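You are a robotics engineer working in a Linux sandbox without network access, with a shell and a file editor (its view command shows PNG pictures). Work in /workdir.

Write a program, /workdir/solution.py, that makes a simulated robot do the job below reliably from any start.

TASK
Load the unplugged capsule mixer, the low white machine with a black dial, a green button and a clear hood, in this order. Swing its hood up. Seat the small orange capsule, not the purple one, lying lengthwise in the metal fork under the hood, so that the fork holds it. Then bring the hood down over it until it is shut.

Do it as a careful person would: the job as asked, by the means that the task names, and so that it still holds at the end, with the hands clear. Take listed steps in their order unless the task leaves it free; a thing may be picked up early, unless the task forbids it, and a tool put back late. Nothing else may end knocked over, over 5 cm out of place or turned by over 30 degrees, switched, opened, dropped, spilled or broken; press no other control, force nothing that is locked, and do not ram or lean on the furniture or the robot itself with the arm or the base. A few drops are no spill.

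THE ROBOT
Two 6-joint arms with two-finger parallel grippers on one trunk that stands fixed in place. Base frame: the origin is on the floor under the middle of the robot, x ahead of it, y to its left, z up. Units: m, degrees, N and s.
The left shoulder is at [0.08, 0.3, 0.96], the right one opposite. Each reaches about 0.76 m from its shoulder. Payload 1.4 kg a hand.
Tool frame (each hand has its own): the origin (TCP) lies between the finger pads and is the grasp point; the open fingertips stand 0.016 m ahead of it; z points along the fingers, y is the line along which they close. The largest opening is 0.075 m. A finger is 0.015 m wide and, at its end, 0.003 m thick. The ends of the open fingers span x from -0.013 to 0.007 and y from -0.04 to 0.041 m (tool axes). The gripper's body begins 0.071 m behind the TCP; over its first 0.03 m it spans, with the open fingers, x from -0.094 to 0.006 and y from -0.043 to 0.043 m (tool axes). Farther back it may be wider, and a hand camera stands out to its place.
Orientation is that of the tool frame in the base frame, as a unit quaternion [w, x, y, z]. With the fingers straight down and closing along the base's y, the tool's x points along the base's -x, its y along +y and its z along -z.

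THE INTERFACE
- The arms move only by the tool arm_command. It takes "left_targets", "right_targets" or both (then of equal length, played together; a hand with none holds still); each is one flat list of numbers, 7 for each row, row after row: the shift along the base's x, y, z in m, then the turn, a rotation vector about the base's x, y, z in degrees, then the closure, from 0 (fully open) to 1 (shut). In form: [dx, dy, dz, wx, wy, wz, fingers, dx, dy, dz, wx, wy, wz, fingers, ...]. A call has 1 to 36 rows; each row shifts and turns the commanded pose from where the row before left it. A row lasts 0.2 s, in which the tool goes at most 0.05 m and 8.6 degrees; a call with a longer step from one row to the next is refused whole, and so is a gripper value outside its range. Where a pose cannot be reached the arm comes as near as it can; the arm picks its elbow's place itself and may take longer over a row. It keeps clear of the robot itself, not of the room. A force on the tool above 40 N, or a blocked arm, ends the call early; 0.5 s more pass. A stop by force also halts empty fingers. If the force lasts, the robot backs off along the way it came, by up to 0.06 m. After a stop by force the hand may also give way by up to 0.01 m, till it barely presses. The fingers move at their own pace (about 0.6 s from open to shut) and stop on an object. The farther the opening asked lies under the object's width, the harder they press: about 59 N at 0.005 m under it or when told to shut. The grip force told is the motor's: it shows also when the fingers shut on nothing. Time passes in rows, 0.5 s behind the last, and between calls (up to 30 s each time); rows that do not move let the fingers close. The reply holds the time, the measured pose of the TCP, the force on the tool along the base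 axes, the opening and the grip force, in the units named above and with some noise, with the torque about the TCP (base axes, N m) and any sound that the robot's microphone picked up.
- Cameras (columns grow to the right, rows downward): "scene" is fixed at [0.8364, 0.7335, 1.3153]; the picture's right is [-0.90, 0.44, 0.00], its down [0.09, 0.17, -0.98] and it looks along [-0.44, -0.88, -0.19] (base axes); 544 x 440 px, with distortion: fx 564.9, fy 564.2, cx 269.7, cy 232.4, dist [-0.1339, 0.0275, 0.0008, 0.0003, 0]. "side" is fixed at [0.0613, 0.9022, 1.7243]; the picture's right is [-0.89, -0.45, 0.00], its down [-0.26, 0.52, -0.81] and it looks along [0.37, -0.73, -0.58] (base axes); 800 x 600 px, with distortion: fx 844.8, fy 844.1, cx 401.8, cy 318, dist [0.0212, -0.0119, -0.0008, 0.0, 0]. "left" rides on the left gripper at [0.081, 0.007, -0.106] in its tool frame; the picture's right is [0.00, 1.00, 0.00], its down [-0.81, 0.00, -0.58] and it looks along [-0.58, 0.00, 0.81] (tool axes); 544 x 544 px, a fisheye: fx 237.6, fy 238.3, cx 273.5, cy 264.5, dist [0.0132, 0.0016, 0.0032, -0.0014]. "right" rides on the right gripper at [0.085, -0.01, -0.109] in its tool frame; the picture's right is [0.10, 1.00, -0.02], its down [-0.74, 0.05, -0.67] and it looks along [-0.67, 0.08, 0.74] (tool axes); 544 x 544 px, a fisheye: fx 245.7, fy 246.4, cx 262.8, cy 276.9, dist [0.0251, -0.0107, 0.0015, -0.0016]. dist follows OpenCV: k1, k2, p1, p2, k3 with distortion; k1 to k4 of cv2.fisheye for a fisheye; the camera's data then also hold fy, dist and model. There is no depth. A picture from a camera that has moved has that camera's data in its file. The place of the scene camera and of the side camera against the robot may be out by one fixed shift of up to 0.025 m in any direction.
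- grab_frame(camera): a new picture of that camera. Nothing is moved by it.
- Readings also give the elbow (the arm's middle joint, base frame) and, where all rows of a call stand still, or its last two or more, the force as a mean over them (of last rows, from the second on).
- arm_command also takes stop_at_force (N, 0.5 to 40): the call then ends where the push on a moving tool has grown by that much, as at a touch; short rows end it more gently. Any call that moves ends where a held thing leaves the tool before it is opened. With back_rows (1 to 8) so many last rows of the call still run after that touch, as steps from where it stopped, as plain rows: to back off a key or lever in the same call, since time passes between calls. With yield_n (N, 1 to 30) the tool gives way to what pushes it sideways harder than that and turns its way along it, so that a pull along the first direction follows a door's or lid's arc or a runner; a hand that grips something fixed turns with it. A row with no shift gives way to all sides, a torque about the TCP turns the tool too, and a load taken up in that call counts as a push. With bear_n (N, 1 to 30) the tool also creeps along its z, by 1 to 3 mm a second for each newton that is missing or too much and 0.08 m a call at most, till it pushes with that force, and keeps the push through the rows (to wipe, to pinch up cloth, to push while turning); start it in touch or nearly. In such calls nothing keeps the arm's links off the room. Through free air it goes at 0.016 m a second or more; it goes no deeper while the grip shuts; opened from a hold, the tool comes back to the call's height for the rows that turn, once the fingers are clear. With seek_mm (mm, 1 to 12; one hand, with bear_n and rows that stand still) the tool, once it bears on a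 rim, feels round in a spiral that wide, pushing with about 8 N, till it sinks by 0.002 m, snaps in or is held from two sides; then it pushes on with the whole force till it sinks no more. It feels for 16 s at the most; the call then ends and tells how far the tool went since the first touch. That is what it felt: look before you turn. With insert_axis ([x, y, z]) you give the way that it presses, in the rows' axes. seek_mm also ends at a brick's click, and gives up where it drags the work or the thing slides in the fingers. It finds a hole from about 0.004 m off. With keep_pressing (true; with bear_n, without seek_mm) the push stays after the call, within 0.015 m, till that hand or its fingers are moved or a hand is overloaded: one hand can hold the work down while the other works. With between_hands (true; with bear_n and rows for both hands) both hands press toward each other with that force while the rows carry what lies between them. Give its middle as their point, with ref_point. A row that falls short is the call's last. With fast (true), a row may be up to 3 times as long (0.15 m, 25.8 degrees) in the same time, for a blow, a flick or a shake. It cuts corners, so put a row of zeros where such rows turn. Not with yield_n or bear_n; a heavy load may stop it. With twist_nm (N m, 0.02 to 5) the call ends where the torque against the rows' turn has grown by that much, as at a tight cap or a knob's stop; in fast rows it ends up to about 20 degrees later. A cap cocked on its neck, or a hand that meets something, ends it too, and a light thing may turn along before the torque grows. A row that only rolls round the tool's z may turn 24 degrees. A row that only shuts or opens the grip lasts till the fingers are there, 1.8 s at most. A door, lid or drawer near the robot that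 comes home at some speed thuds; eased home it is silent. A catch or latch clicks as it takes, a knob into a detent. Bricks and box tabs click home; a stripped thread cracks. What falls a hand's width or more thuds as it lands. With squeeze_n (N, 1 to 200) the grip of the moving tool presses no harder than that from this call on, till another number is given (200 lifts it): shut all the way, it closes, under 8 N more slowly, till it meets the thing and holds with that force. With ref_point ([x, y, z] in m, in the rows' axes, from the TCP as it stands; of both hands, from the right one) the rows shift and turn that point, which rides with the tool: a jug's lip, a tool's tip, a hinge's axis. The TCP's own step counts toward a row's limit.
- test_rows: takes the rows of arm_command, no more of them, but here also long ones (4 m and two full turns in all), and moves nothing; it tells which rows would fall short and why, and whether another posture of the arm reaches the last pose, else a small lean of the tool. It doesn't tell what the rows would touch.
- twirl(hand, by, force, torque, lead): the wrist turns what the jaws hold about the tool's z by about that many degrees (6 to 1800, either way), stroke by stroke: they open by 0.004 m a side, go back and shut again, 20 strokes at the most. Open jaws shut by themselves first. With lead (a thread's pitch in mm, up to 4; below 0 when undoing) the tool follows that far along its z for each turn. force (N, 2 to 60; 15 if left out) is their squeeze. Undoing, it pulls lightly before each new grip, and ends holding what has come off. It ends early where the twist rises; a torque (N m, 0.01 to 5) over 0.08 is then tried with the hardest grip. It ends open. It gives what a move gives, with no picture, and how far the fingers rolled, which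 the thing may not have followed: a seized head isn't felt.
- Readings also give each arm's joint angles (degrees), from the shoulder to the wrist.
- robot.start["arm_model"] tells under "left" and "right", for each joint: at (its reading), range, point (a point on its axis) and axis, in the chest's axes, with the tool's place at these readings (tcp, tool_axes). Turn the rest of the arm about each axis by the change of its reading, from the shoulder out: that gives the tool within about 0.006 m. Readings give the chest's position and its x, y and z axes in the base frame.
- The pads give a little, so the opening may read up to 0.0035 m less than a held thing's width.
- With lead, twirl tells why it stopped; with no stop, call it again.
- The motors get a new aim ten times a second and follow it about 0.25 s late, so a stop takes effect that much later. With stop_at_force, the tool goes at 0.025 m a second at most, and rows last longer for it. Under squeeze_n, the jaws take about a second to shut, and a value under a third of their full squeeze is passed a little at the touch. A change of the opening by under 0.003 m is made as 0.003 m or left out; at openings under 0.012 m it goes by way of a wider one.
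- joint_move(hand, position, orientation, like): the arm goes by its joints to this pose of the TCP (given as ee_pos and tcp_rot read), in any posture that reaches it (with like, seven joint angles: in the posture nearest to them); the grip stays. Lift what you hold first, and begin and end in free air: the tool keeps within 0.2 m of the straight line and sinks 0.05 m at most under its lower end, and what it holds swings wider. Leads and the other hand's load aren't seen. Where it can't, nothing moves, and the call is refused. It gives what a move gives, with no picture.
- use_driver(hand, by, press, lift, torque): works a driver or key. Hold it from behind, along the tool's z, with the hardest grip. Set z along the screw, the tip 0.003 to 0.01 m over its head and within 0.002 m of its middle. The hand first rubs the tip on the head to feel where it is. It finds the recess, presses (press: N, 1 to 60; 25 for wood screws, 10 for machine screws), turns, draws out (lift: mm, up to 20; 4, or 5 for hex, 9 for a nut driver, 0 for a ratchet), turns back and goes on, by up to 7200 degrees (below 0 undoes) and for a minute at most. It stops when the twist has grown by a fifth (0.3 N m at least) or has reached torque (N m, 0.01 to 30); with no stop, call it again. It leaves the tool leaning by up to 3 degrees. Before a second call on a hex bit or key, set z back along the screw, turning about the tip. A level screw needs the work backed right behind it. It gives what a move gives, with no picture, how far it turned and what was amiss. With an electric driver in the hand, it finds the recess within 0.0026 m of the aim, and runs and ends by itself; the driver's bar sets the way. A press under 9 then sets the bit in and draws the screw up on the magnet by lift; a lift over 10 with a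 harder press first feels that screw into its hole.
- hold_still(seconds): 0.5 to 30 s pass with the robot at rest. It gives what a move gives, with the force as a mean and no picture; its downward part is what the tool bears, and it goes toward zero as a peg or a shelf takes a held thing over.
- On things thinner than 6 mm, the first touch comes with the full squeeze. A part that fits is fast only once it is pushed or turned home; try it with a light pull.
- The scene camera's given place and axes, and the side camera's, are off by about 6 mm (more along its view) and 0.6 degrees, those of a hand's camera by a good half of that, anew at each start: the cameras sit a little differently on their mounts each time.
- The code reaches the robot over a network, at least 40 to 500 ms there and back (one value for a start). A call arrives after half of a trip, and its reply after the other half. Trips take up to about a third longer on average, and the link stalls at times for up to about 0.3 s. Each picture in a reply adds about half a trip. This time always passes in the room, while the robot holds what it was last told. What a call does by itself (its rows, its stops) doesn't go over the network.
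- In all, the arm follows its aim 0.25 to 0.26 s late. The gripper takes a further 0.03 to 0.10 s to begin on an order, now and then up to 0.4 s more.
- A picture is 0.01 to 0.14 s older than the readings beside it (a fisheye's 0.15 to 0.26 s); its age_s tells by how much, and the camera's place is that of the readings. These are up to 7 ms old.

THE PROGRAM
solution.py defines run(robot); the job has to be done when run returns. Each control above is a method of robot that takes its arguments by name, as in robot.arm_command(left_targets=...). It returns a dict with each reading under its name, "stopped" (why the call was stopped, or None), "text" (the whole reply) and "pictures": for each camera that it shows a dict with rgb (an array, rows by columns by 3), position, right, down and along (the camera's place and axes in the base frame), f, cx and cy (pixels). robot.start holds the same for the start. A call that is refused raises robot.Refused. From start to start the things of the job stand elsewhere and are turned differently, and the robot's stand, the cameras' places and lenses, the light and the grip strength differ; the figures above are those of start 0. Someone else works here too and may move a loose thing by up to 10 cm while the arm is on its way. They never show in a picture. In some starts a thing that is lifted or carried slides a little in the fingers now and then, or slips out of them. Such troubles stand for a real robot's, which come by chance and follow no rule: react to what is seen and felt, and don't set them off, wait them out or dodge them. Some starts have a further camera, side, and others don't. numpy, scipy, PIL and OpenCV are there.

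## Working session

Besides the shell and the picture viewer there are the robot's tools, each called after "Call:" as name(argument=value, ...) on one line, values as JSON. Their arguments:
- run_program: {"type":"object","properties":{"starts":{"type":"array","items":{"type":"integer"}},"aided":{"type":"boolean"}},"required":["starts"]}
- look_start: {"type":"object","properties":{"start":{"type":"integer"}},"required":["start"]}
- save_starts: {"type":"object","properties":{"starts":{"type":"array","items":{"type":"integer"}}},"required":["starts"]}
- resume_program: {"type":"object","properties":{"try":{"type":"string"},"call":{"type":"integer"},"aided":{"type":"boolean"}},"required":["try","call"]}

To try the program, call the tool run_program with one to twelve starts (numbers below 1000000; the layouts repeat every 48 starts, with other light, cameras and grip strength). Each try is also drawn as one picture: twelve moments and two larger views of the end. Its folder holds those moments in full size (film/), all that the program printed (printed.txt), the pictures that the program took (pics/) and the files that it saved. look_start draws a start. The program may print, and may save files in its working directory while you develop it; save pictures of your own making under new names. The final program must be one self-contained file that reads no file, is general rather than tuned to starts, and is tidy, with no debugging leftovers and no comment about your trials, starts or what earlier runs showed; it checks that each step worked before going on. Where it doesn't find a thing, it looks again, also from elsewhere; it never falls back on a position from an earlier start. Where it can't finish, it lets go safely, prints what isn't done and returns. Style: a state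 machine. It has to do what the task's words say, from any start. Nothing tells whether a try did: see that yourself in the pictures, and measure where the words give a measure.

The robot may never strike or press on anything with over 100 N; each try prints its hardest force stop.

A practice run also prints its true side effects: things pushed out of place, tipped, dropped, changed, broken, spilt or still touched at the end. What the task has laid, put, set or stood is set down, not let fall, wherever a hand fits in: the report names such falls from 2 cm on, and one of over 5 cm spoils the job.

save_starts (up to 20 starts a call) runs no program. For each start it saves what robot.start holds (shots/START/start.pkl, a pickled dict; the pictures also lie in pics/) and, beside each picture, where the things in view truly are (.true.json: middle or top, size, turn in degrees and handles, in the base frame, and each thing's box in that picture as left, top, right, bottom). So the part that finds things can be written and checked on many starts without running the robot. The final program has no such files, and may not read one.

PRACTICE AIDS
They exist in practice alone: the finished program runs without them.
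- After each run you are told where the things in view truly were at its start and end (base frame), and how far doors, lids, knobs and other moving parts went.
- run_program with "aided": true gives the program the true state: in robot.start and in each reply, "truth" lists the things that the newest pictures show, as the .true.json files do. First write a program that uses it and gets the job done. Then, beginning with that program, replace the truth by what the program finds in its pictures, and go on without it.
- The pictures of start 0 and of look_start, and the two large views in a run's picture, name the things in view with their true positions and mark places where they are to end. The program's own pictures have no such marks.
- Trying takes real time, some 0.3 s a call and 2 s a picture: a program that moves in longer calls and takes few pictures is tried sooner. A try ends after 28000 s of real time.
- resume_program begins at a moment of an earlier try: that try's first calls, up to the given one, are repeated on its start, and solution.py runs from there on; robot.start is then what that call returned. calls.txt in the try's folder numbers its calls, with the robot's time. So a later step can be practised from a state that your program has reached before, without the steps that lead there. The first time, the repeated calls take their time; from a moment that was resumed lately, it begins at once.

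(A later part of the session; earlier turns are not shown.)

Call:
run_program(starts=[7,17,21,14,27,12], aided=true)

```text
start 7: the program ran to its end; ended at 186 s after 126 calls; force stops 0; side effects: none; picture: runs/016_start7/film.png
truly, at the start (base frame, m): mixer hood middle [0.65, 0.034, 0.988], turned to -0.0 degrees (shut 0.0, open 100.0); cement capsule middle [0.487, -0.073, 0.862], turned 138.0 degrees; mixer fork inside top [0.649, 0.034, 0.962], turned -97.0 degrees; cement capsule middle [0.481, -0.269, 0.862], turned -97.0 degrees; mixer time dial middle [0.544, 0.099, 0.901], turned to 0.0 degrees (shut 0.0, open 140.0); brace top drawer middle [0.642, -0.353, 0.721], slid to -0.0 (shut 0.0, open 0.36); mixer start button middle [0.538, -0.013, 0.901], slid to -0.0 (shut 0.0, open 0.003); dappen dish middle [0.707, -0.397, 0.869], turned -97.0 degrees; capsule mixer middle [0.648, 0.034, 0.905], turned -97.0 degrees; composite syringe middle [0.763, 0.304, 0.863], turned -97.0 degrees; root canal top drawer middle [0.711, 0.207, 0.721], slid to 0.0 (shut 0.0, open 0.36); mixer fork middle [0.652, 0.033, 0.963], slid to 0.0 (shut -0.005, open 0.005); brace third drawer middle [0.642, -0.353, 0.583], slid to 0.0 (shut 0.0, open 0.36); rinse cup middle [0.768, -0.475, 0.896], turned -97.0 degrees; composite test block middle [0.806, -0.328, 0.863], turned -92.0 degrees; composite test block middle [0.818, -0.229, 0.863], turned -92.0 degrees
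truly, at the end (base frame, m): mixer hood middle [0.65, 0.034, 0.988], turned to -0.0 degrees (shut 0.0, open 100.0); cement capsule middle [0.651, 0.032, 0.97], turned 82.0 degrees; mixer fork inside top [0.649, 0.034, 0.962], turned -97.0 degrees; cement capsule middle [0.481, -0.269, 0.862], turned -97.0 degrees; mixer time dial middle [0.544, 0.099, 0.901], turned to 0.0 degrees (shut 0.0, open 140.0); mixer start button middle [0.538, -0.013, 0.901], slid to -0.0 (shut 0.0, open 0.003); mixer fork middle [0.652, 0.033, 0.963], slid to 0.0 (shut -0.005, open 0.005); dappen dish middle [0.707, -0.397, 0.869], turned -97.0 degrees; capsule mixer middle [0.648, 0.034, 0.905], turned -97.0 degrees
truly, parts that move: mixer hood turns from 0 (shut) to 100 (open) degrees: -0 at the start, -0 to 81.1 on the way, -0 at the end; mixer time dial turns from 0 (shut) to 140 (open) degrees: 0 at the start, 0 to 0 on the way, 0 at the end; brace top drawer slides from 0 (shut) to 360 (open) mm: -0 at the start, -0 to -0 on the way, -0 at the end; mixer start button slides from 0 (shut) to 3 (open) mm: -0 at the start, -0 to -0 on the way, -0 at the end; root canal top drawer slides from 0 (shut) to 360 (open) mm: 0 at the start, 0 to 0 on the way, 0 at the end; mixer fork slides from -5 (shut) to 5 (open) mm: 0 at the start, -0.1 to 0.1 on the way, 0 at the end; brace third drawer slides from 0 (shut) to 360 (open) mm: 0 at the start, 0 to 0 on the way, 0 at the end; spore incubator power switch turns from -25 (shut) to 25 (open) degrees: -25 at the start, -25 to -25 on the way, -25 at the end
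The capsule is seated and the hood is shut.

start 17: the program ran to its end; ended at 276 s after 150 calls; force stops 0; side effects: none; picture: runs/016_start17/film.png
truly, at the start (base frame, m): mixer hood middle [0.608, 0.2, 0.987], turned to -0.0 degrees (shut 0.0, open 100.0); cement capsule middle [0.648, -0.012, 0.861], turned -39.0 degrees; mixer fork inside top [0.607, 0.2, 0.961], turned -86.0 degrees; mixer time dial middle [0.492, 0.245, 0.9], turned to 0.0 degrees (shut 0.0, open 140.0); mixer start button middle [0.507, 0.134, 0.9], slid to -0.0 (shut 0.0, open 0.003); capsule mixer middle [0.606, 0.2, 0.904], turned -86.0 degrees; mixer fork middle [0.611, 0.201, 0.962], slid to 0.0 (shut -0.005, open 0.005); root canal top drawer middle [0.636, 0.383, 0.72], slid to 0.0 (shut 0.0, open 0.36); composite syringe middle [0.669, 0.487, 0.862], turned -86.0 degrees; brace top drawer middle [0.672, -0.181, 0.72], slid to -0.0 (shut 0.0, open 0.36); dappen dish middle [0.743, -0.212, 0.868], turned -86.0 degrees; cement capsule middle [0.706, -0.115, 0.861], turned -86.0 degrees; capsule mixer cord middle [0.777, 0.242, 0.878]; root canal third drawer middle [0.636, 0.383, 0.582], slid to 0.0 (shut 0.0, open 0.36); control vial middle [0.782, 0.442, 0.882], turned -86.0 degrees; rinse cup middle [0.804, -0.388, 0.895], turned -86.0 degrees
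truly, at the end (base frame, m): mixer hood middle [0.608, 0.201, 0.987], turned to -0.0 degrees (shut 0.0, open 100.0); cement capsule middle [0.607, 0.199, 0.969], turned -90.0 degrees; mixer fork inside top [0.607, 0.2, 0.961], turned -86.0 degrees; mixer time dial middle [0.492, 0.246, 0.9], turned to 0.0 degrees (shut 0.0, open 140.0); mixer fork middle [0.611, 0.201, 0.962], slid to 0.0 (shut -0.005, open 0.005); mixer start button middle [0.507, 0.134, 0.9], slid to -0.0 (shut 0.0, open 0.003); capsule mixer middle [0.606, 0.2, 0.904], turned -86.0 degrees; composite syringe middle [0.669, 0.487, 0.862], turned -86.0 degrees; dappen dish middle [0.743, -0.212, 0.868], turned -86.0 degrees
truly, parts that move: mixer hood turns from 0 (shut) to 100 (open) degrees: -0 at the start, -0 to 90.3 on the way, -0 at the end; mixer time dial turns from 0 (shut) to 140 (open) degrees: 0 at the start, 0 to 0 on the way, 0 at the end; mixer start button slides from 0 (shut) to 3 (open) mm: -0 at the start, -0 to -0 on the way, -0 at the end; mixer fork slides from -5 (shut) to 5 (open) mm: 0 at the start, -0.2 to 0.1 on the way, 0 at the end; root canal top drawer slides from 0 (shut) to 360 (open) mm: 0 at the start, 0 to 0 on the way, 0 at the end; brace top drawer slides from 0 (shut) to 360 (open) mm: -0 at the start, -0 to -0 on the way, -0 at the end; root canal third drawer slides from 0 (shut) to 360 (open) mm: 0 at the start, 0 to 0 on the way, 0 at the end; brace third drawer slides from 0 (shut) to 360 (open) mm: 0 at the start, 0 to 0 on the way, 0 at the end
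The capsule is seated and the hood is shut.

start 21: the program ran to its end; ended at 212 s after 141 calls; force stops 0; side effects: none; picture: runs/016_start21/film.png
truly, at the start (base frame, m): mixer hood middle [0.613, 0.147, 0.997], turned to -0.0 degrees (shut 0.0, open 100.0); cement capsule middle [0.49, -0.036, 0.872], turned -30.0 degrees; mixer fork inside top [0.612, 0.147, 0.972], turned -91.0 degrees; mixer time dial middle [0.5, 0.2, 0.911], turned to 0.0 degrees (shut 0.0, open 140.0); cement capsule middle [0.578, -0.173, 0.872], turned -91.0 degrees; mixer start button middle [0.507, 0.088, 0.91], slid to -0.0 (shut 0.0, open 0.003); capsule mixer middle [0.611, 0.147, 0.915], turned -91.0 degrees; mixer fork middle [0.615, 0.147, 0.972], slid to 0.0 (shut -0.005, open 0.005); brace top drawer middle [0.648, -0.239, 0.73], slid to -0.0 (shut 0.0, open 0.36); root canal top drawer middle [0.654, 0.326, 0.73], slid to 0.0 (shut 0.0, open 0.36); dappen dish middle [0.717, -0.274, 0.879], turned -91.0 degrees; composite syringe middle [0.695, 0.428, 0.872], turned -91.0 degrees; brace third drawer middle [0.648, -0.239, 0.592], slid to 0.0 (shut 0.0, open 0.36); root canal third drawer middle [0.654, 0.326, 0.592], slid to 0.0 (shut 0.0, open 0.36); rinse cup middle [0.787, -0.345, 0.905], turned -91.0 degrees; rinse cup middle [0.766, -0.455, 0.905], turned -91.0 degrees
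truly, at the end (base frame, m): mixer hood middle [0.613, 0.147, 0.997], turned to -0.0 degrees (shut 0.0, open 100.0); cement capsule middle [0.615, 0.146, 0.979], turned -91.0 degrees; mixer fork inside top [0.612, 0.147, 0.972], turned -91.0 degrees; mixer time dial middle [0.5, 0.2, 0.911], turned to 0.0 degrees (shut 0.0, open 140.0); mixer fork middle [0.615, 0.147, 0.972], slid to -0.0 (shut -0.005, open 0.005); mixer start button middle [0.507, 0.088, 0.911], slid to -0.0 (shut 0.0, open 0.003); cement capsule middle [0.578, -0.173, 0.872], turned -91.0 degrees; capsule mixer middle [0.611, 0.147, 0.915], turned -91.0 degrees; dappen dish middle [0.717, -0.274, 0.879], turned -91.0 degrees; composite syringe middle [0.695, 0.428, 0.872], turned -91.0 degrees
truly, parts that move: mixer hood turns from 0 (shut) to 100 (open) degrees: -0 at the start, -0 to 90.1 on the way, -0 at the end; mixer time dial turns from 0 (shut) to 140 (open) degrees: 0 at the start, 0 to 0 on the way, 0 at the end; mixer start button slides from 0 (shut) to 3 (open) mm: -0 at the start, -0 to -0 on the way, -0 at the end; mixer fork slides from -5 (shut) to 5 (open) mm: 0 at the start, -0.1 to 0.2 on the way, -0 at the end; brace top drawer slides from 0 (shut) to 360 (open) mm: -0 at the start, -0 to -0 on the way, -0 at the end; root canal top drawer slides from 0 (shut) to 360 (open) mm: 0 at the start, 0 to 0 on the way, 0 at the end; brace third drawer slides from 0 (shut) to 360 (open) mm: 0 at the start, 0 to 0 on the way, 0 at the end; root canal third drawer slides from 0 (shut) to 360 (open) mm: 0 at the start, 0 to 0 on the way, 0 at the end
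The capsule is seated and the hood is shut.

start 14: the program ran to its end; ended at 313 s after 161 calls; force stops 0; side effects: none; picture: runs/016_start14/film.png
truly, at the start (base frame, m): mixer hood middle [0.629, 0.03, 0.99], turned to -0.0 degrees (shut 0.0, open 100.0); cement capsule middle [0.568, -0.234, 0.864], turned -20.0 degrees; mixer fork inside top [0.628, 0.03, 0.964], turned -87.0 degrees; mixer time dial middle [0.513, 0.077, 0.903], turned to 0.0 degrees (shut 0.0, open 140.0); cement capsule middle [0.672, -0.256, 0.864], turned -87.0 degrees; composite syringe middle [0.694, 0.316, 0.864], turned -87.0 degrees; mixer start button middle [0.527, -0.035, 0.903], slid to -0.0 (shut 0.0, open 0.003); root canal top drawer middle [0.66, 0.212, 0.723], slid to 0.0 (shut 0.0, open 0.36); brace top drawer middle [0.687, -0.352, 0.723], slid to -0.0 (shut 0.0, open 0.36); capsule mixer middle [0.627, 0.03, 0.907], turned -87.0 degrees; mixer fork middle [0.631, 0.031, 0.964], slid to 0.0 (shut -0.005, open 0.005); dappen dish middle [0.759, -0.384, 0.871], turned -87.0 degrees; root canal third drawer middle [0.66, 0.212, 0.584], slid to 0.0 (shut 0.0, open 0.36); control vial middle [0.806, 0.269, 0.887], turned -87.0 degrees; spore vial middle [0.813, 0.35, 0.887], turned -87.0 degrees; brace third drawer middle [0.687, -0.352, 0.584], slid to 0.0 (shut 0.0, open 0.36)
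truly, at the end (base frame, m): mixer hood middle [0.629, 0.03, 0.99], turned to -0.0 degrees (shut 0.0, open 100.0); cement capsule middle [0.626, 0.029, 0.972], turned 92.0 degrees; mixer fork inside top [0.628, 0.03, 0.964], turned -87.0 degrees; mixer time dial middle [0.514, 0.077, 0.903], turned to 0.0 degrees (shut 0.0, open 140.0); mixer start button middle [0.527, -0.035, 0.903], slid to -0.0 (shut 0.0, open 0.003); cement capsule middle [0.672, -0.256, 0.864], turned -87.0 degrees; mixer fork middle [0.632, 0.031, 0.964], slid to 0.0 (shut -0.005, open 0.005); composite syringe middle [0.694, 0.316, 0.864], turned -87.0 degrees; capsule mixer middle [0.627, 0.03, 0.907], turned -87.0 degrees
truly, parts that move: mixer hood turns from 0 (shut) to 100 (open) degrees: -0 at the start, -0 to 89 on the way, -0 at the end; mixer time dial turns from 0 (shut) to 140 (open) degrees: 0 at the start, 0 to 0 on the way, 0 at the end; mixer start button slides from 0 (shut) to 3 (open) mm: -0 at the start, -0 to -0 on the way, -0 at the end; root canal top drawer slides from 0 (shut) to 360 (open) mm: 0 at the start, 0 to 0 on the way, 0 at the end; brace top drawer slides from 0 (shut) to 360 (open) mm: -0 at the start, -0 to -0 on the way, -0 at the end; mixer fork slides from -5 (shut) to 5 (open) mm: 0 at the start, -0.3 to 0.2 on the way, 0 at the end; root canal third drawer slides from 0 (shut) to 360 (open) mm: 0 at the start, 0 to 0 on the way, 0 at the end; brace third drawer slides from 0 (shut) to 360 (open) mm: 0 at the start, 0 to 0 on the way, 0 at the end
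The capsule is seated and the hood is shut.

start 27: the program ran to its end; ended at 167 s after 111 calls; force stops 0; side effects: none; picture: runs/016_start27/film.png
truly, at the start (base frame, m): mixer hood middle [0.618, 0.123, 1.003], turned to -0.0 degrees (shut 0.0, open 100.0); cement capsule middle [0.509, -0.07, 0.877], turned -163.0 degrees; mixer fork inside top [0.618, 0.122, 0.977], turned -86.0 degrees; mixer time dial middle [0.502, 0.166, 0.916], turned to 0.0 degrees (shut 0.0, open 140.0); cement capsule middle [0.608, -0.2, 0.877], turned -86.0 degrees; mixer start button middle [0.518, 0.055, 0.916], slid to -0.0 (shut 0.0, open 0.003); capsule mixer middle [0.617, 0.122, 0.92], turned -86.0 degrees; root canal top drawer middle [0.645, 0.305, 0.735], slid to 0.0 (shut 0.0, open 0.36); composite syringe middle [0.677, 0.409, 0.877], turned -86.0 degrees; mixer fork middle [0.621, 0.123, 0.977], slid to 0.0 (shut -0.005, open 0.005); brace top drawer middle [0.685, -0.259, 0.735], slid to -0.0 (shut 0.0, open 0.36); dappen dish middle [0.757, -0.289, 0.884], turned -86.0 degrees; root canal third drawer middle [0.645, 0.305, 0.597], slid to 0.0 (shut 0.0, open 0.36); control vial middle [0.791, 0.365, 0.898], turned -86.0 degrees; brace third drawer middle [0.685, -0.259, 0.597], slid to 0.0 (shut 0.0, open 0.36); capsule mixer cord middle [0.786, 0.155, 0.893]
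truly, at the end (base frame, m): mixer hood middle [0.619, 0.123, 1.003], turned to -0.0 degrees (shut 0.0, open 100.0); cement capsule middle [0.621, 0.122, 0.985], turned -87.0 degrees; mixer fork inside top [0.618, 0.123, 0.977], turned -86.0 degrees; mixer time dial middle [0.502, 0.166, 0.916], turned to 0.0 degrees (shut 0.0, open 140.0); mixer fork middle [0.621, 0.123, 0.977], slid to 0.0 (shut -0.005, open 0.005); cement capsule middle [0.608, -0.2, 0.877], turned -86.0 degrees; mixer start button middle [0.518, 0.055, 0.916], slid to -0.0 (shut 0.0, open 0.003); capsule mixer middle [0.617, 0.123, 0.92], turned -86.0 degrees; composite syringe middle [0.677, 0.409, 0.877], turned -86.0 degrees; dappen dish middle [0.757, -0.289, 0.884], turned -86.0 degrees
truly, parts that move: mixer hood turns from 0 (shut) to 100 (open) degrees: -0 at the start, -0 to 89.7 on the way, -0 at the end; mixer time dial turns from 0 (shut) to 140 (open) degrees: 0 at the start, 0 to 0 on the way, 0 at the end; mixer start button slides from 0 (shut) to 3 (open) mm: -0 at the start, -0 to -0 on the way, -0 at the end; root canal top drawer slides from 0 (shut) to 360 (open) mm: 0 at the start, 0 to 0 on the way, 0 at the end; mixer fork slides from -5 (shut) to 5 (open) mm: 0 at the start, -0.1 to 0.2 on the way, 0 at the end; brace top drawer slides from 0 (shut) to 360 (open) mm: -0 at the start, -0 to -0 on the way, -0 at the end; root canal third drawer slides from 0 (shut) to 360 (open) mm: 0 at the start, 0 to 0 on the way, 0 at the end; brace third drawer slides from 0 (shut) to 360 (open) mm: 0 at the start, 0 to 0 on the way, 0 at the end
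The capsule is seated and the hood is shut.

start 12: the program ran to its end; ended at 237 s after 143 calls; force stops 0; side effects: none; picture: runs/016_start12/film.png
truly, at the start (base frame, m): mixer hood middle [0.63, 0.079, 0.991], turned to -0.0 degrees (shut 0.0, open 100.0); cement capsule middle [0.529, -0.086, 0.865], turned -164.0 degrees; mixer fork inside top [0.629, 0.079, 0.965], turned -85.0 degrees; cement capsule middle [0.556, -0.249, 0.865], turned -85.0 degrees; mixer time dial middle [0.513, 0.122, 0.904], turned to 0.0 degrees (shut 0.0, open 140.0); composite syringe middle [0.686, 0.366, 0.865], turned -85.0 degrees; root canal top drawer middle [0.655, 0.261, 0.724], slid to 0.0 (shut 0.0, open 0.36); mixer start button middle [0.53, 0.011, 0.904], slid to -0.0 (shut 0.0, open 0.003); capsule mixer middle [0.628, 0.079, 0.908], turned -85.0 degrees; mixer fork middle [0.632, 0.079, 0.965], slid to 0.0 (shut -0.005, open 0.005); brace top drawer middle [0.699, -0.302, 0.724], slid to 0.0 (shut 0.0, open 0.36); dappen dish middle [0.771, -0.331, 0.872], turned -85.0 degrees; root canal third drawer middle [0.655, 0.261, 0.585], slid to 0.0 (shut 0.0, open 0.36); control vial middle [0.8, 0.323, 0.884], turned -85.0 degrees; spore vial middle [0.804, 0.403, 0.884], turned -85.0 degrees; brace third drawer middle [0.699, -0.302, 0.585], slid to 0.0 (shut 0.0, open 0.36)
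truly, at the end (base frame, m): mixer hood middle [0.63, 0.079, 0.991], turned to -0.0 degrees (shut 0.0, open 100.0); cement capsule middle [0.629, 0.081, 0.973], turned -86.0 degrees; mixer fork inside top [0.629, 0.079, 0.965], turned -86.0 degrees; mixer time dial middle [0.513, 0.122, 0.904], turned to 0.0 degrees (shut 0.0, open 140.0); cement capsule middle [0.556, -0.249, 0.865], turned -85.0 degrees; mixer fork middle [0.632, 0.079, 0.965], slid to 0.0 (shut -0.005, open 0.005); mixer start button middle [0.53, 0.011, 0.904], slid to -0.0 (shut 0.0, open 0.003); capsule mixer middle [0.628, 0.079, 0.908], turned -86.0 degrees; composite syringe middle [0.686, 0.366, 0.865], turned -85.0 degrees
truly, parts that move: mixer hood turns from 0 (shut) to 100 (open) degrees: -0 at the start, -0 to 89.2 on the way, -0 at the end; mixer time dial turns from 0 (shut) to 140 (open) degrees: 0 at the start, 0 to 0 on the way, 0 at the end; root canal top drawer slides from 0 (shut) to 360 (open) mm: 0 at the start, 0 to 0 on the way, 0 at the end; mixer start button slides from 0 (shut) to 3 (open) mm: -0 at the start, -0 to -0 on the way, -0 at the end; mixer fork slides from -5 (shut) to 5 (open) mm: 0 at the start, -0.3 to 0.2 on the way, 0 at the end; brace top drawer slides from 0 (shut) to 360 (open) mm: 0 at the start, 0 to 0 on the way, 0 at the end; root canal third drawer slides from 0 (shut) to 360 (open) mm: 0 at the start, 0 to 0 on the way, 0 at the end; brace third drawer slides from 0 (shut) to 360 (open) mm: 0 at the start, 0 to 0 on the way, 0 at the end
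The capsule is seated and the hood is shut.
```

```bash
cd /workdir && ls && wc -l src/*.py && cat tools/mk.sh && cat tools/st.sh && tools/st.sh 016
```

```text
dev
pics
runs
shots
solution.py
src
start0
tools
  101 src/10_geometry.py
   56 src/20_shapes.py
  164 src/30_picture.py
  142 src/40_arm.py
  173 src/50_belief.py
  202 src/60_sight.py
  142 src/70_hand.py
  154 src/75_plan.py
  380 src/80_job.py
 1514 total
#!/bin/bash
cd /workdir; cat src/*.py $1 dev/wrap.py > solution.py; python3 -c "import solution"
#!/bin/bash
# compact list of states of each try of a run
for d in /workdir/runs/$1_start*; do echo "$(basename $d): $(grep -E '^==|Traceback|Error' $d/out.txt | sed -E "s/== //; s/_capsule//; s/_hood//; s/choose_grasp/ch/; s/approach //; s/TROUBLE Trouble/!!/; s/inspect/i/; s/'skew', //; s/'tilt', //; s/[',]//g; s/ +$//" | tr '\n' '|' | sed "s/survey|i|unlatch|i|raise|i|locate|/OPEN /; s/ch|//g; s/pick|seat|leave|check_seat|i|lower|i|recover|/ DONE/" | cut -c1-500)"; done
016_start12: OPEN (r 180 40 az 19)|pick|relay|(l 90 47 az -54)| DONE
016_start14: OPEN (r 0 40 az -21)|pick|relay|(l -20 40 az 8)|(r 0 40 az 10)|pick|relay|(l -90 47 az -59)| DONE
016_start17: OPEN (l 20 47 az -14)|(r 90 44 az 49)|pick|relay|(l -90 40 az 2)| DONE
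016_start21: OPEN (l 0 40 az -32)|pick|relay|(l 90 40 az 51)| DONE
016_start27: OPEN (l 90 50 az -71)| DONE
016_start7: OPEN (l 180 40 az -43)|pick|relay|(l -90 47 az 39)| DONE
```

```bash
cd /workdir && cat src/80_job.py
```

```text
# ---------------------------------------------------------------- the job

class Job:
    """The state machine. Each state is a method that returns the next one."""
    MOST_STATES, MOST_TROUBLES = 100, 12
    # Fingertip places (mm, mixer frame), azimuths and tilts from which the whole mixer shows.
    FRONT_VIEWS = (((-140, 0, 195), 0, 56), ((-170, 20, 215), -8, 50), ((-170, -30, 180), 10, 60))

    def __init__(self, robot):
        self.robot = robot
        arms = {name: Arm(robot, name) for name in HANDS}
        self.belief = Belief(arms)
        self.sight = Sight(self.belief)
        self.hands = [Hand(arms[name], self.belief) for name in HANDS]
        self.worker, self.helper = self.hands
        self.planner = self.grasp = None
        self.raised = self.seated = self.shut = False

    def run(self):
        state, troubles = self.survey, 0
        for _ in range(self.MOST_STATES):
            try:
                state = state()
            except (Trouble, self.robot.Refused) as trouble:
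                print(f"{state.__name__}: {trouble}")
                troubles += 1
                state = self.survey if state == self.recover else self.recover
            if state is None or troubles > self.MOST_TROUBLES:
                break
        self.finish()

    def finish(self):
        """Sets down what is held, takes the hands clear and tells how far the job got."""
        for step in (self.recover, self.worker.park, self.helper.park):
            try:
                step()
            except (Trouble, self.robot.Refused) as trouble:
                print(f"finish: {trouble}")
        steps = {"swing the hood up": self.raised, "seat the capsule": self.seated, "shut the hood": self.shut}
        undone = [step for step, done in steps.items() if not done]
        print("Not done: " + ", ".join(undone) + "." if undone else "The capsule is seated and the hood is shut.")

    # ------------------------------------------------------------ poses at the mixer

    def before_mixer(self, tip, azimuth, tilt, roll=0.0):
        return self.belief.mixer @ putting(FINGERTIP, np.multiply(tip, MM), tool_axes(azimuth, tilt, roll))

    def on_tab(self, angle, rise, back=0.0):
        """The tool on the tab at this hood angle; its tilt rises by so much for each degree."""
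        place = hood_pose(np.radians(angle))(TAB_HOLD)
        return self.belief.mixer @ putting(TAB_PINCH + [0, 0, back], place, tool_axes(0, min(62 + rise * angle, 96)))

    @property
    def seating_tilt(self):
        return max(self.grasp.tilt if self.belief.holder else 0, self.planner.seating_tilt())

    def over_rim(self, height, back):
        """The tool with the held capsule so high over the fork's rim and so far before its middle."""
        held = self.worker.pose.inverse()(self.belief.capsule.p)
        place = [-back, 0, FORK_RIM + CAPSULE_RADIUS + height]
        return self.belief.mixer @ putting(held, place, tool_axes(0, self.seating_tilt))

    def widest_swing(self):
        """The hood angle up to which the worker can follow the tab."""
        for angle in range(90, 66, -2):
            if self.worker.reaches(self.on_tab(angle, 0.42), spare=8 * MM):
                return angle
        raise Trouble("the mixer is too far away")

    # ------------------------------------------------------------ looking

    def view_mixer(self):
        """Finds the mixer from the front and returns the picture."""
        self.belief.loosen(Belief.MIXER, [1.5 * MM, 1.5 * MM, 0, 0.005])
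        for view in self.FRONT_VIEWS:
            self.worker.travel(self.before_mixer(*view))
            if not self.belief.holder:
                self.worker.arm.grip(FULL_OPENING)
            picture = self.worker.picture()
            if self.sight.find_mixer(picture):
                return picture
        self.planner = None
        raise Trouble("the mixer is not where it was")

    def go_to_mixer(self, pose):
        """Travels to pose(). If the mixer does not show there as expected, it is sought anew first."""
        self.worker.travel(pose())
        if not self.sight.track_mixer(self.worker.picture()):
            opening = self.worker.arm.aimed_opening
            self.view_mixer()
            self.worker.arm.grip(opening)
            self.worker.travel(pose())
            self.sight.track_mixer(self.worker.picture())

    # ------------------------------------------------------------ states

    def survey(self):
        """Raises both hands and looks round for the mixer."""
        for hand in self.hands:
            if hand.pose.p[2] < hand.arm.base[2]:
                hand.glide(hand.pose.shifted([-0.02, 0, 0.08]), pace=20 * MM)
            hand.park()
        for inward, tilt in ((15, 40), (-10, 40), (35, 50), (-40, 40), (0, 55), (10, 28)):
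            for hand in self.hands:
                hand.travel(hand.perch(-np.sign(hand.arm.base[1]) * inward, tilt))
                if self.sight.find_mixer(hand.picture()):
                    self.worker, self.helper = sorted(self.hands, key=lambda h: h.distance(self.belief.mixer.p))
                    self.planner = Planner(self.belief, self.worker, self.helper)
                    return self.inspect
                hand.park()
        raise Trouble("the mixer is not to be seen")

    def inspect(self):
        """Looks at the mixer from the front and chooses the step that is due."""
        self.helper.park()
        self.planner.clutter = self.sight.clutter(self.view_mixer())
        angle = self.belief.hood_angle
        if self.seated:
            self.shut = angle < 1.1
            return None if self.shut else self.lower_hood
        if angle < 4:
            return self.unlatch_hood
        self.raised = angle > min(self.widest_swing() - 8, 78)
        return self.locate_capsule if self.raised else self.raise_hood

    def unlatch_hood(self):
        """Spreads the fingers between the housing and the tab, so that the catch gives and the mixer stays put."""
        hand = self.worker
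        roll = -90 if wrap(hand.bearing(self.belief.mixer.p) - np.degrees(self.belief.state[3])) > 0 else 90
        hand.arm.grip(12 * MM, squeeze_n=200)
        self.go_to_mixer(lambda: self.before_mixer((-120, 0, 119), 0, 85, roll))
        hand.settle(self.before_mixer((-96, 0, 119), 0, 85, roll), across=4 * MM, height=4 * MM)
        self.sight.track_mixer(hand.picture())
        hand.settle(self.before_mixer((-67, 0, 119), 0, 85, roll), across=6 * MM, height=8 * MM)
        for opening in (30, 36, 42, 50, 60):
            hand.arm.grip(opening * MM)
        hand.arm.grip(12 * MM)
        hand.glide(self.before_mixer((-130, 0, 125), 0, 85, roll), pace=12 * MM)
        self.belief.forget(Belief.HOOD_ANGLE, 0.1, np.radians(10))
        return self.inspect

    def raise_hood(self):
        self.swing_hood(self.widest_swing(), 10)
        return self.inspect

    def lower_hood(self):
        self.swing_hood(-8, 30)
        return self.inspect

    def swing_hood(self, goal, hardest):
        """Takes the tab by its ends and leads it round the hinge, till the goal, a click or the hardest push (N)."""
        hand, belief = self.worker, self.belief
        widest = max(goal, belief.hood_angle)
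        rise = next((r for r in (0.2, 0.28, 0.35) if hand.reaches(self.on_tab(widest, r), spare=20 * MM)), 0.42)
        self.go_to_mixer(lambda: self.on_tab(belief.hood_angle, rise, back=0.035))
        hand.settle(self.on_tab(belief.hood_angle, rise), across=2.5 * MM)
        if not 50 * MM < hand.arm.grip(0, squeeze_n=15 + hardest) < 66 * MM:
            raise Trouble("the fingers missed the tab")

        def felt_angle():
            held, shut = belief.mixer.inverse()(hand.pose(TAB_PINCH)) - HINGE, TAB_HOLD - HINGE
            return np.degrees(np.arctan2(held[2], -held[0]) - np.arctan2(shut[2], -shut[0]))

        angle, push = felt_angle(), 2.0
        sense = np.sign(goal - angle)
        for _ in range(30):
            aim = angle + np.clip(goal - angle, -12, 12)
            if sense < 0:
                aim = max(aim, min(angle - 3, 3))
            lever = hood_pose(np.radians((angle + aim) / 2))(TAB_HOLD) - HINGE
            along = sense * belief.mixer.R @ unit(np.cross([0, 1, 0], lever))
            hand.glide(self.on_tab(aim, rise), pace=7 * MM, push=push * along)
            angle = felt_angle()
            push = max(0.0, push + np.clip(0.7 * sense * (aim - angle), -2, 2))
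            if sense * (goal - angle) < 1.5 or push > hardest or (sense < 0 and hand.arm.clicked):
                break
        angle = max(angle, 0)
        hand.glide(self.on_tab(angle, rise), push=0 * UP)
        hand.arm.grip(FULL_OPENING)
        belief.forget(Belief.HOOD_ANGLE, 0.1, np.radians(angle))
        hand.glide(self.on_tab(angle, rise, back=0.04), pace=10 * MM)

    def locate_capsule(self):
        """Looks for the capsule from above, with one hand after the other."""
        marks = [(-0.05, -0.3), (-0.08, -0.08), (-0.05, -0.55), (-0.05, 0.25)]
        for tilt, (x, y), hand in itertools.product((40, 25), marks, (self.helper, self.worker)):
            place = self.belief.mixer([x, y, 0])
            if hand.distance(place) < 0.75 and self.look_over(hand, place, tilt):
                return self.check_seat if np.linalg.norm(self.off_seat()) < 15 * MM else self.choose_grasp
        raise Trouble("the orange capsule is not to be seen")

    def look_over(self, hand, place, tilt=40):
        self.other(hand).park()
        hand.travel(hand.perch(hand.bearing(place), tilt))
        hand.arm.grip(FULL_OPENING)
        picture = hand.picture()
        self.sight.track_mixer(picture)
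        if not self.sight.find_capsule(picture):
            return False
        self.planner.clutter = np.unique(np.r_[self.planner.clutter, self.sight.clutter(picture)], axis=0)
        return True

    def other(self, hand):
        return self.helper if hand is self.worker else self.worker

    def sees_capsule(self, hand):
        picture = hand.picture()
        self.sight.track_mixer(picture)
        return self.sight.track_capsule(picture) or self.sight.find_capsule(picture)

    def choose_grasp(self):
        """The fork takes a level capsule that the worker holds by its ends; any other approach only moves it."""
        capsule, planner = self.belief.capsule, self.planner
        lies_flat = self.belief.mixer.inverse()(capsule.p)[2] < HOUSING_TOP + CAPSULE_RADIUS + 2 * MM
        self.grasp = (lies_flat and planner.seating_grasp(capsule)) or planner.moving_approach(capsule)
        if not self.grasp:
            raise Trouble("no hand gets at the capsule")
        return self.approach_capsule

    def approach_capsule(self):
        """Comes down on the capsule, looking at every stage because it may have been moved."""
        belief, grasp = self.belief, self.grasp
        hand, planned = grasp.hand, belief.capsule
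        self.other(hand).park()
        hand.arm.grip(grasp.opening)
        self.planner.failures[grasp.kind] += 1
        hand.travel(grasp.pose(planned, 0.09 if hand.reaches(grasp.pose(planned, 0.09)) else 0.05))
        for lift in (0.045, 0.016, 0, 0, 0, 0):
            seen = self.sees_capsule(hand)
            shift, angle = grasp.pose(planned).gap(grasp.pose(belief.capsule))
            if not seen or shift > 0.02 or angle > 20 or not hand.reaches(grasp.pose(belief.capsule), spare=0):
                hand.glide(grasp.pose(planned, 0.05))
                self.planner.failures[grasp.kind] -= 0.8 * seen
                return self.choose_grasp if seen else self.locate_capsule
            planned = belief.capsule
            if (np.abs(hand.miss(grasp.pose(planned))) < 2 * MM).all():
                break
            hand.settle(grasp.pose(planned, lift), across=1.5 * MM + 0.1 * lift, height=1.5 * MM + 0.1 * lift)
        return self.drag_capsule if isinstance(grasp, Drag) else self.pick_capsule

    def drag_capsule(self):
        """Draws the capsule toward the arm under a light push."""
        hand = self.grasp.hand
        bearing_down = self.grasp.pose(self.belief.capsule).shifted(-8 * MM * UP)
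        hand.glide(bearing_down, pace=3 * MM, push=-1.5 * UP)
        self.belief.lose_capsule()
        hand.glide(bearing_down.shifted(self.grasp.way), pace=4 * MM, push=-1.5 * UP)
        hand.glide(hand.pose.shifted(0.05 * UP), push=0 * UP)
        return self.locate_capsule

    def pick_capsule(self):
        belief, grasp, hand = self.belief, self.grasp, self.grasp.hand
        lifted = grasp.pose(belief.capsule, 0.03)
        if abs(hand.arm.grip(0, squeeze_n=18) - grasp.width) > 5 * MM:
            raise Trouble("the fingers missed the capsule")
        belief.take_capsule(hand.name)
        hand.glide(lifted)
        self.check_hold()
        self.planner.failures.clear()
        return self.seat_capsule if grasp.for_seating else self.relay_capsule

    def check_hold(self):
        """Sees how the capsule sits in the fingers, and where the mixer is."""
        hand = self.grasp.hand
        if abs(hand.arm.opening - self.grasp.width) > 5 * MM:
            raise Trouble("the capsule has slipped")
        picture = hand.picture()
        self.belief.loosen(Belief.CAPSULE, [0.7 * MM, 0, 0.7 * MM, 0.02, 0.02, 0.03])
        if not self.sight.track_capsule(picture):
            self.belief.loosen(Belief.CAPSULE, [4 * MM, MM, 4 * MM, 0.1, 0.2, 0.3])
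            self.sight.track_capsule(picture)
        self.sight.track_mixer(picture)

    def relay_capsule(self):
        """Lays the capsule where the worker can take it by its ends."""
        hand = self.grasp.hand
        pose = self.planner.relay_pose(self.grasp)
        hand.travel(pose.shifted(0.03 * UP))
        self.check_hold()
        self.set_down(pose, 0)
        return self.choose_grasp if self.sees_capsule(hand) else self.locate_capsule

    def set_down(self, above, level):
        """Lowers the held capsule from a pose onto the top at this level, lets go and rises."""
        hand, belief = self.grasp.hand, self.belief
        middle = (above @ hand.pose.inverse())(belief.capsule.p)
        pose = above.shifted((belief.mixer.p[2] + level + CAPSULE_RADIUS - middle[2]) * UP)
        hand.glide(pose.shifted(-2 * MM * UP), pace=5 * MM, push=0 * UP)
        self.release(self.grasp.opening, level)
        hand.glide(pose.shifted(0.04 * UP))

    def release(self, opening, level):
        laid = self.belief.capsule
        self.grasp.hand.arm.grip(opening)
        self.belief.lay_capsule(laid.p, heading(laid.R[:, 0]), level, 3 * MM)

    def off_seat(self):
        """Where the capsule's middle is, in the mixer's axes, from where it belongs."""
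        return self.belief.mixer.inverse()(self.belief.capsule.p) - (FORK_FLOOR + CAPSULE_RADIUS) * UP

    def seat_capsule(self):
        """Brings the capsule before the fork and works it in."""
        hand = self.worker
        self.go_to_mixer(lambda: self.over_rim(0.033, 0.06))
        self.check_hold()
        hand.glide(self.over_rim(0.018, 0.03))
        self.check_hold()
        for start in np.array([9, 13, 7]) * MM:
            hand.settle(self.over_rim(8 * MM, start + 2 * MM), across=2.5 * MM, height=4 * MM)
            self.check_hold()
            if self.slide_in(start):
                return self.leave_capsule
            hand.glide(hand.pose.shifted(9 * MM * UP), push=0 * UP)
        raise Trouble("the capsule does not enter the fork")

    def slide_in(self, start):
        """Stands the capsule on the fork's front wall and slides it on. Tells whether it sank in behind the wall."""
        sunk = False
        for back in np.arange(start, -14 * MM, -2.5 * MM):
            self.worker.glide(self.over_rim(-2 * MM, back), pace=2 * MM, push=-1.5 * UP)
            self.check_hold()
            was_sunk, sunk = sunk, self.off_seat()[2] < (4.2 if back > -5 * MM else 5.4) * MM
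            if was_sunk and sunk:
                return True
        return False

    def leave_capsule(self):
        """Fingers that have followed the capsule between the fork's side walls rise till they can open."""
        hand, opening = self.worker, CAPSULE_LENGTH + 6 * MM
        sunk = hand.pose.shifted(MM * self.belief.mixer.R[:, 0])
        hand.glide(sunk, push=-0.5 * UP)
        for rise in np.arange(2, 14) * MM:
            if hand.arm.grip(opening) > opening - 3 * MM:
                self.release(opening, FORK_FLOOR)
                hand.glide(hand.pose.shifted(22 * MM * UP))
                return self.check_seat
            hand.arm.grip(0)
            for _ in range(4):
                if hand.miss(sunk)[2] < rise - MM:
                    hand.glide(sunk.shifted(rise * UP))
        raise Trouble("the fingers do not open in the fork")

    def check_seat(self):
        """The capsule has to lie lengthwise on the fork's floor."""
        hand, belief = self.worker, self.belief
        hand.arm.grip(FULL_OPENING)
        for tip in ((-60, 0, 170), (-40, 0, 185), (-85, 0, 175)):
            self.go_to_mixer(lambda: self.before_mixer(tip, 0, self.seating_tilt))
            seen = self.sees_capsule(hand)
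            axis = belief.mixer.R.T @ belief.capsule.R[:, 0]
            lengthwise = abs(axis[0]) < 0.26 and abs(axis[2]) < 0.12
            self.seated = seen and lengthwise and (np.abs(self.off_seat()) < np.array([9, 5.5, 2.2]) * MM).all()
            if self.seated:
                return self.inspect
        if not seen:
            raise Trouble("the capsule does not show in the fork")
        return self.choose_grasp

    def recover(self):
        """Sets down a capsule that is still held, lets go and frees the hands."""
        belief = self.belief
        if belief.holder and self.grasp.hand.arm.opening > 8 * MM:
            hand = self.grasp.hand
            x, y, z = belief.mixer.inverse()(belief.capsule.p)
            on_mixer = z > HOUSING_TOP and abs(y) < 0.16
            spot = (-0.055, np.clip(y, -0.05, 0.05)) if on_mixer else (max(x, -0.14), y)
            above = hand.pose.shifted(belief.mixer.R @ [spot[0] - x, spot[1] - y, 0.015])
            hand.glide(hand.pose.shifted(0.015 * UP), above)
            self.set_down(above, HOUSING_TOP if on_mixer else 0)
        elif not self.seated:
            belief.lose_capsule()
        for hand in self.hands:
            hand.let_go()
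            if self.sight.knows_mixer and hand.clearance(hand.pose) < 0.02:
                hand.back_off()
        return self.inspect if self.planner else self.survey


def run(robot):
    Job(robot).run()
```

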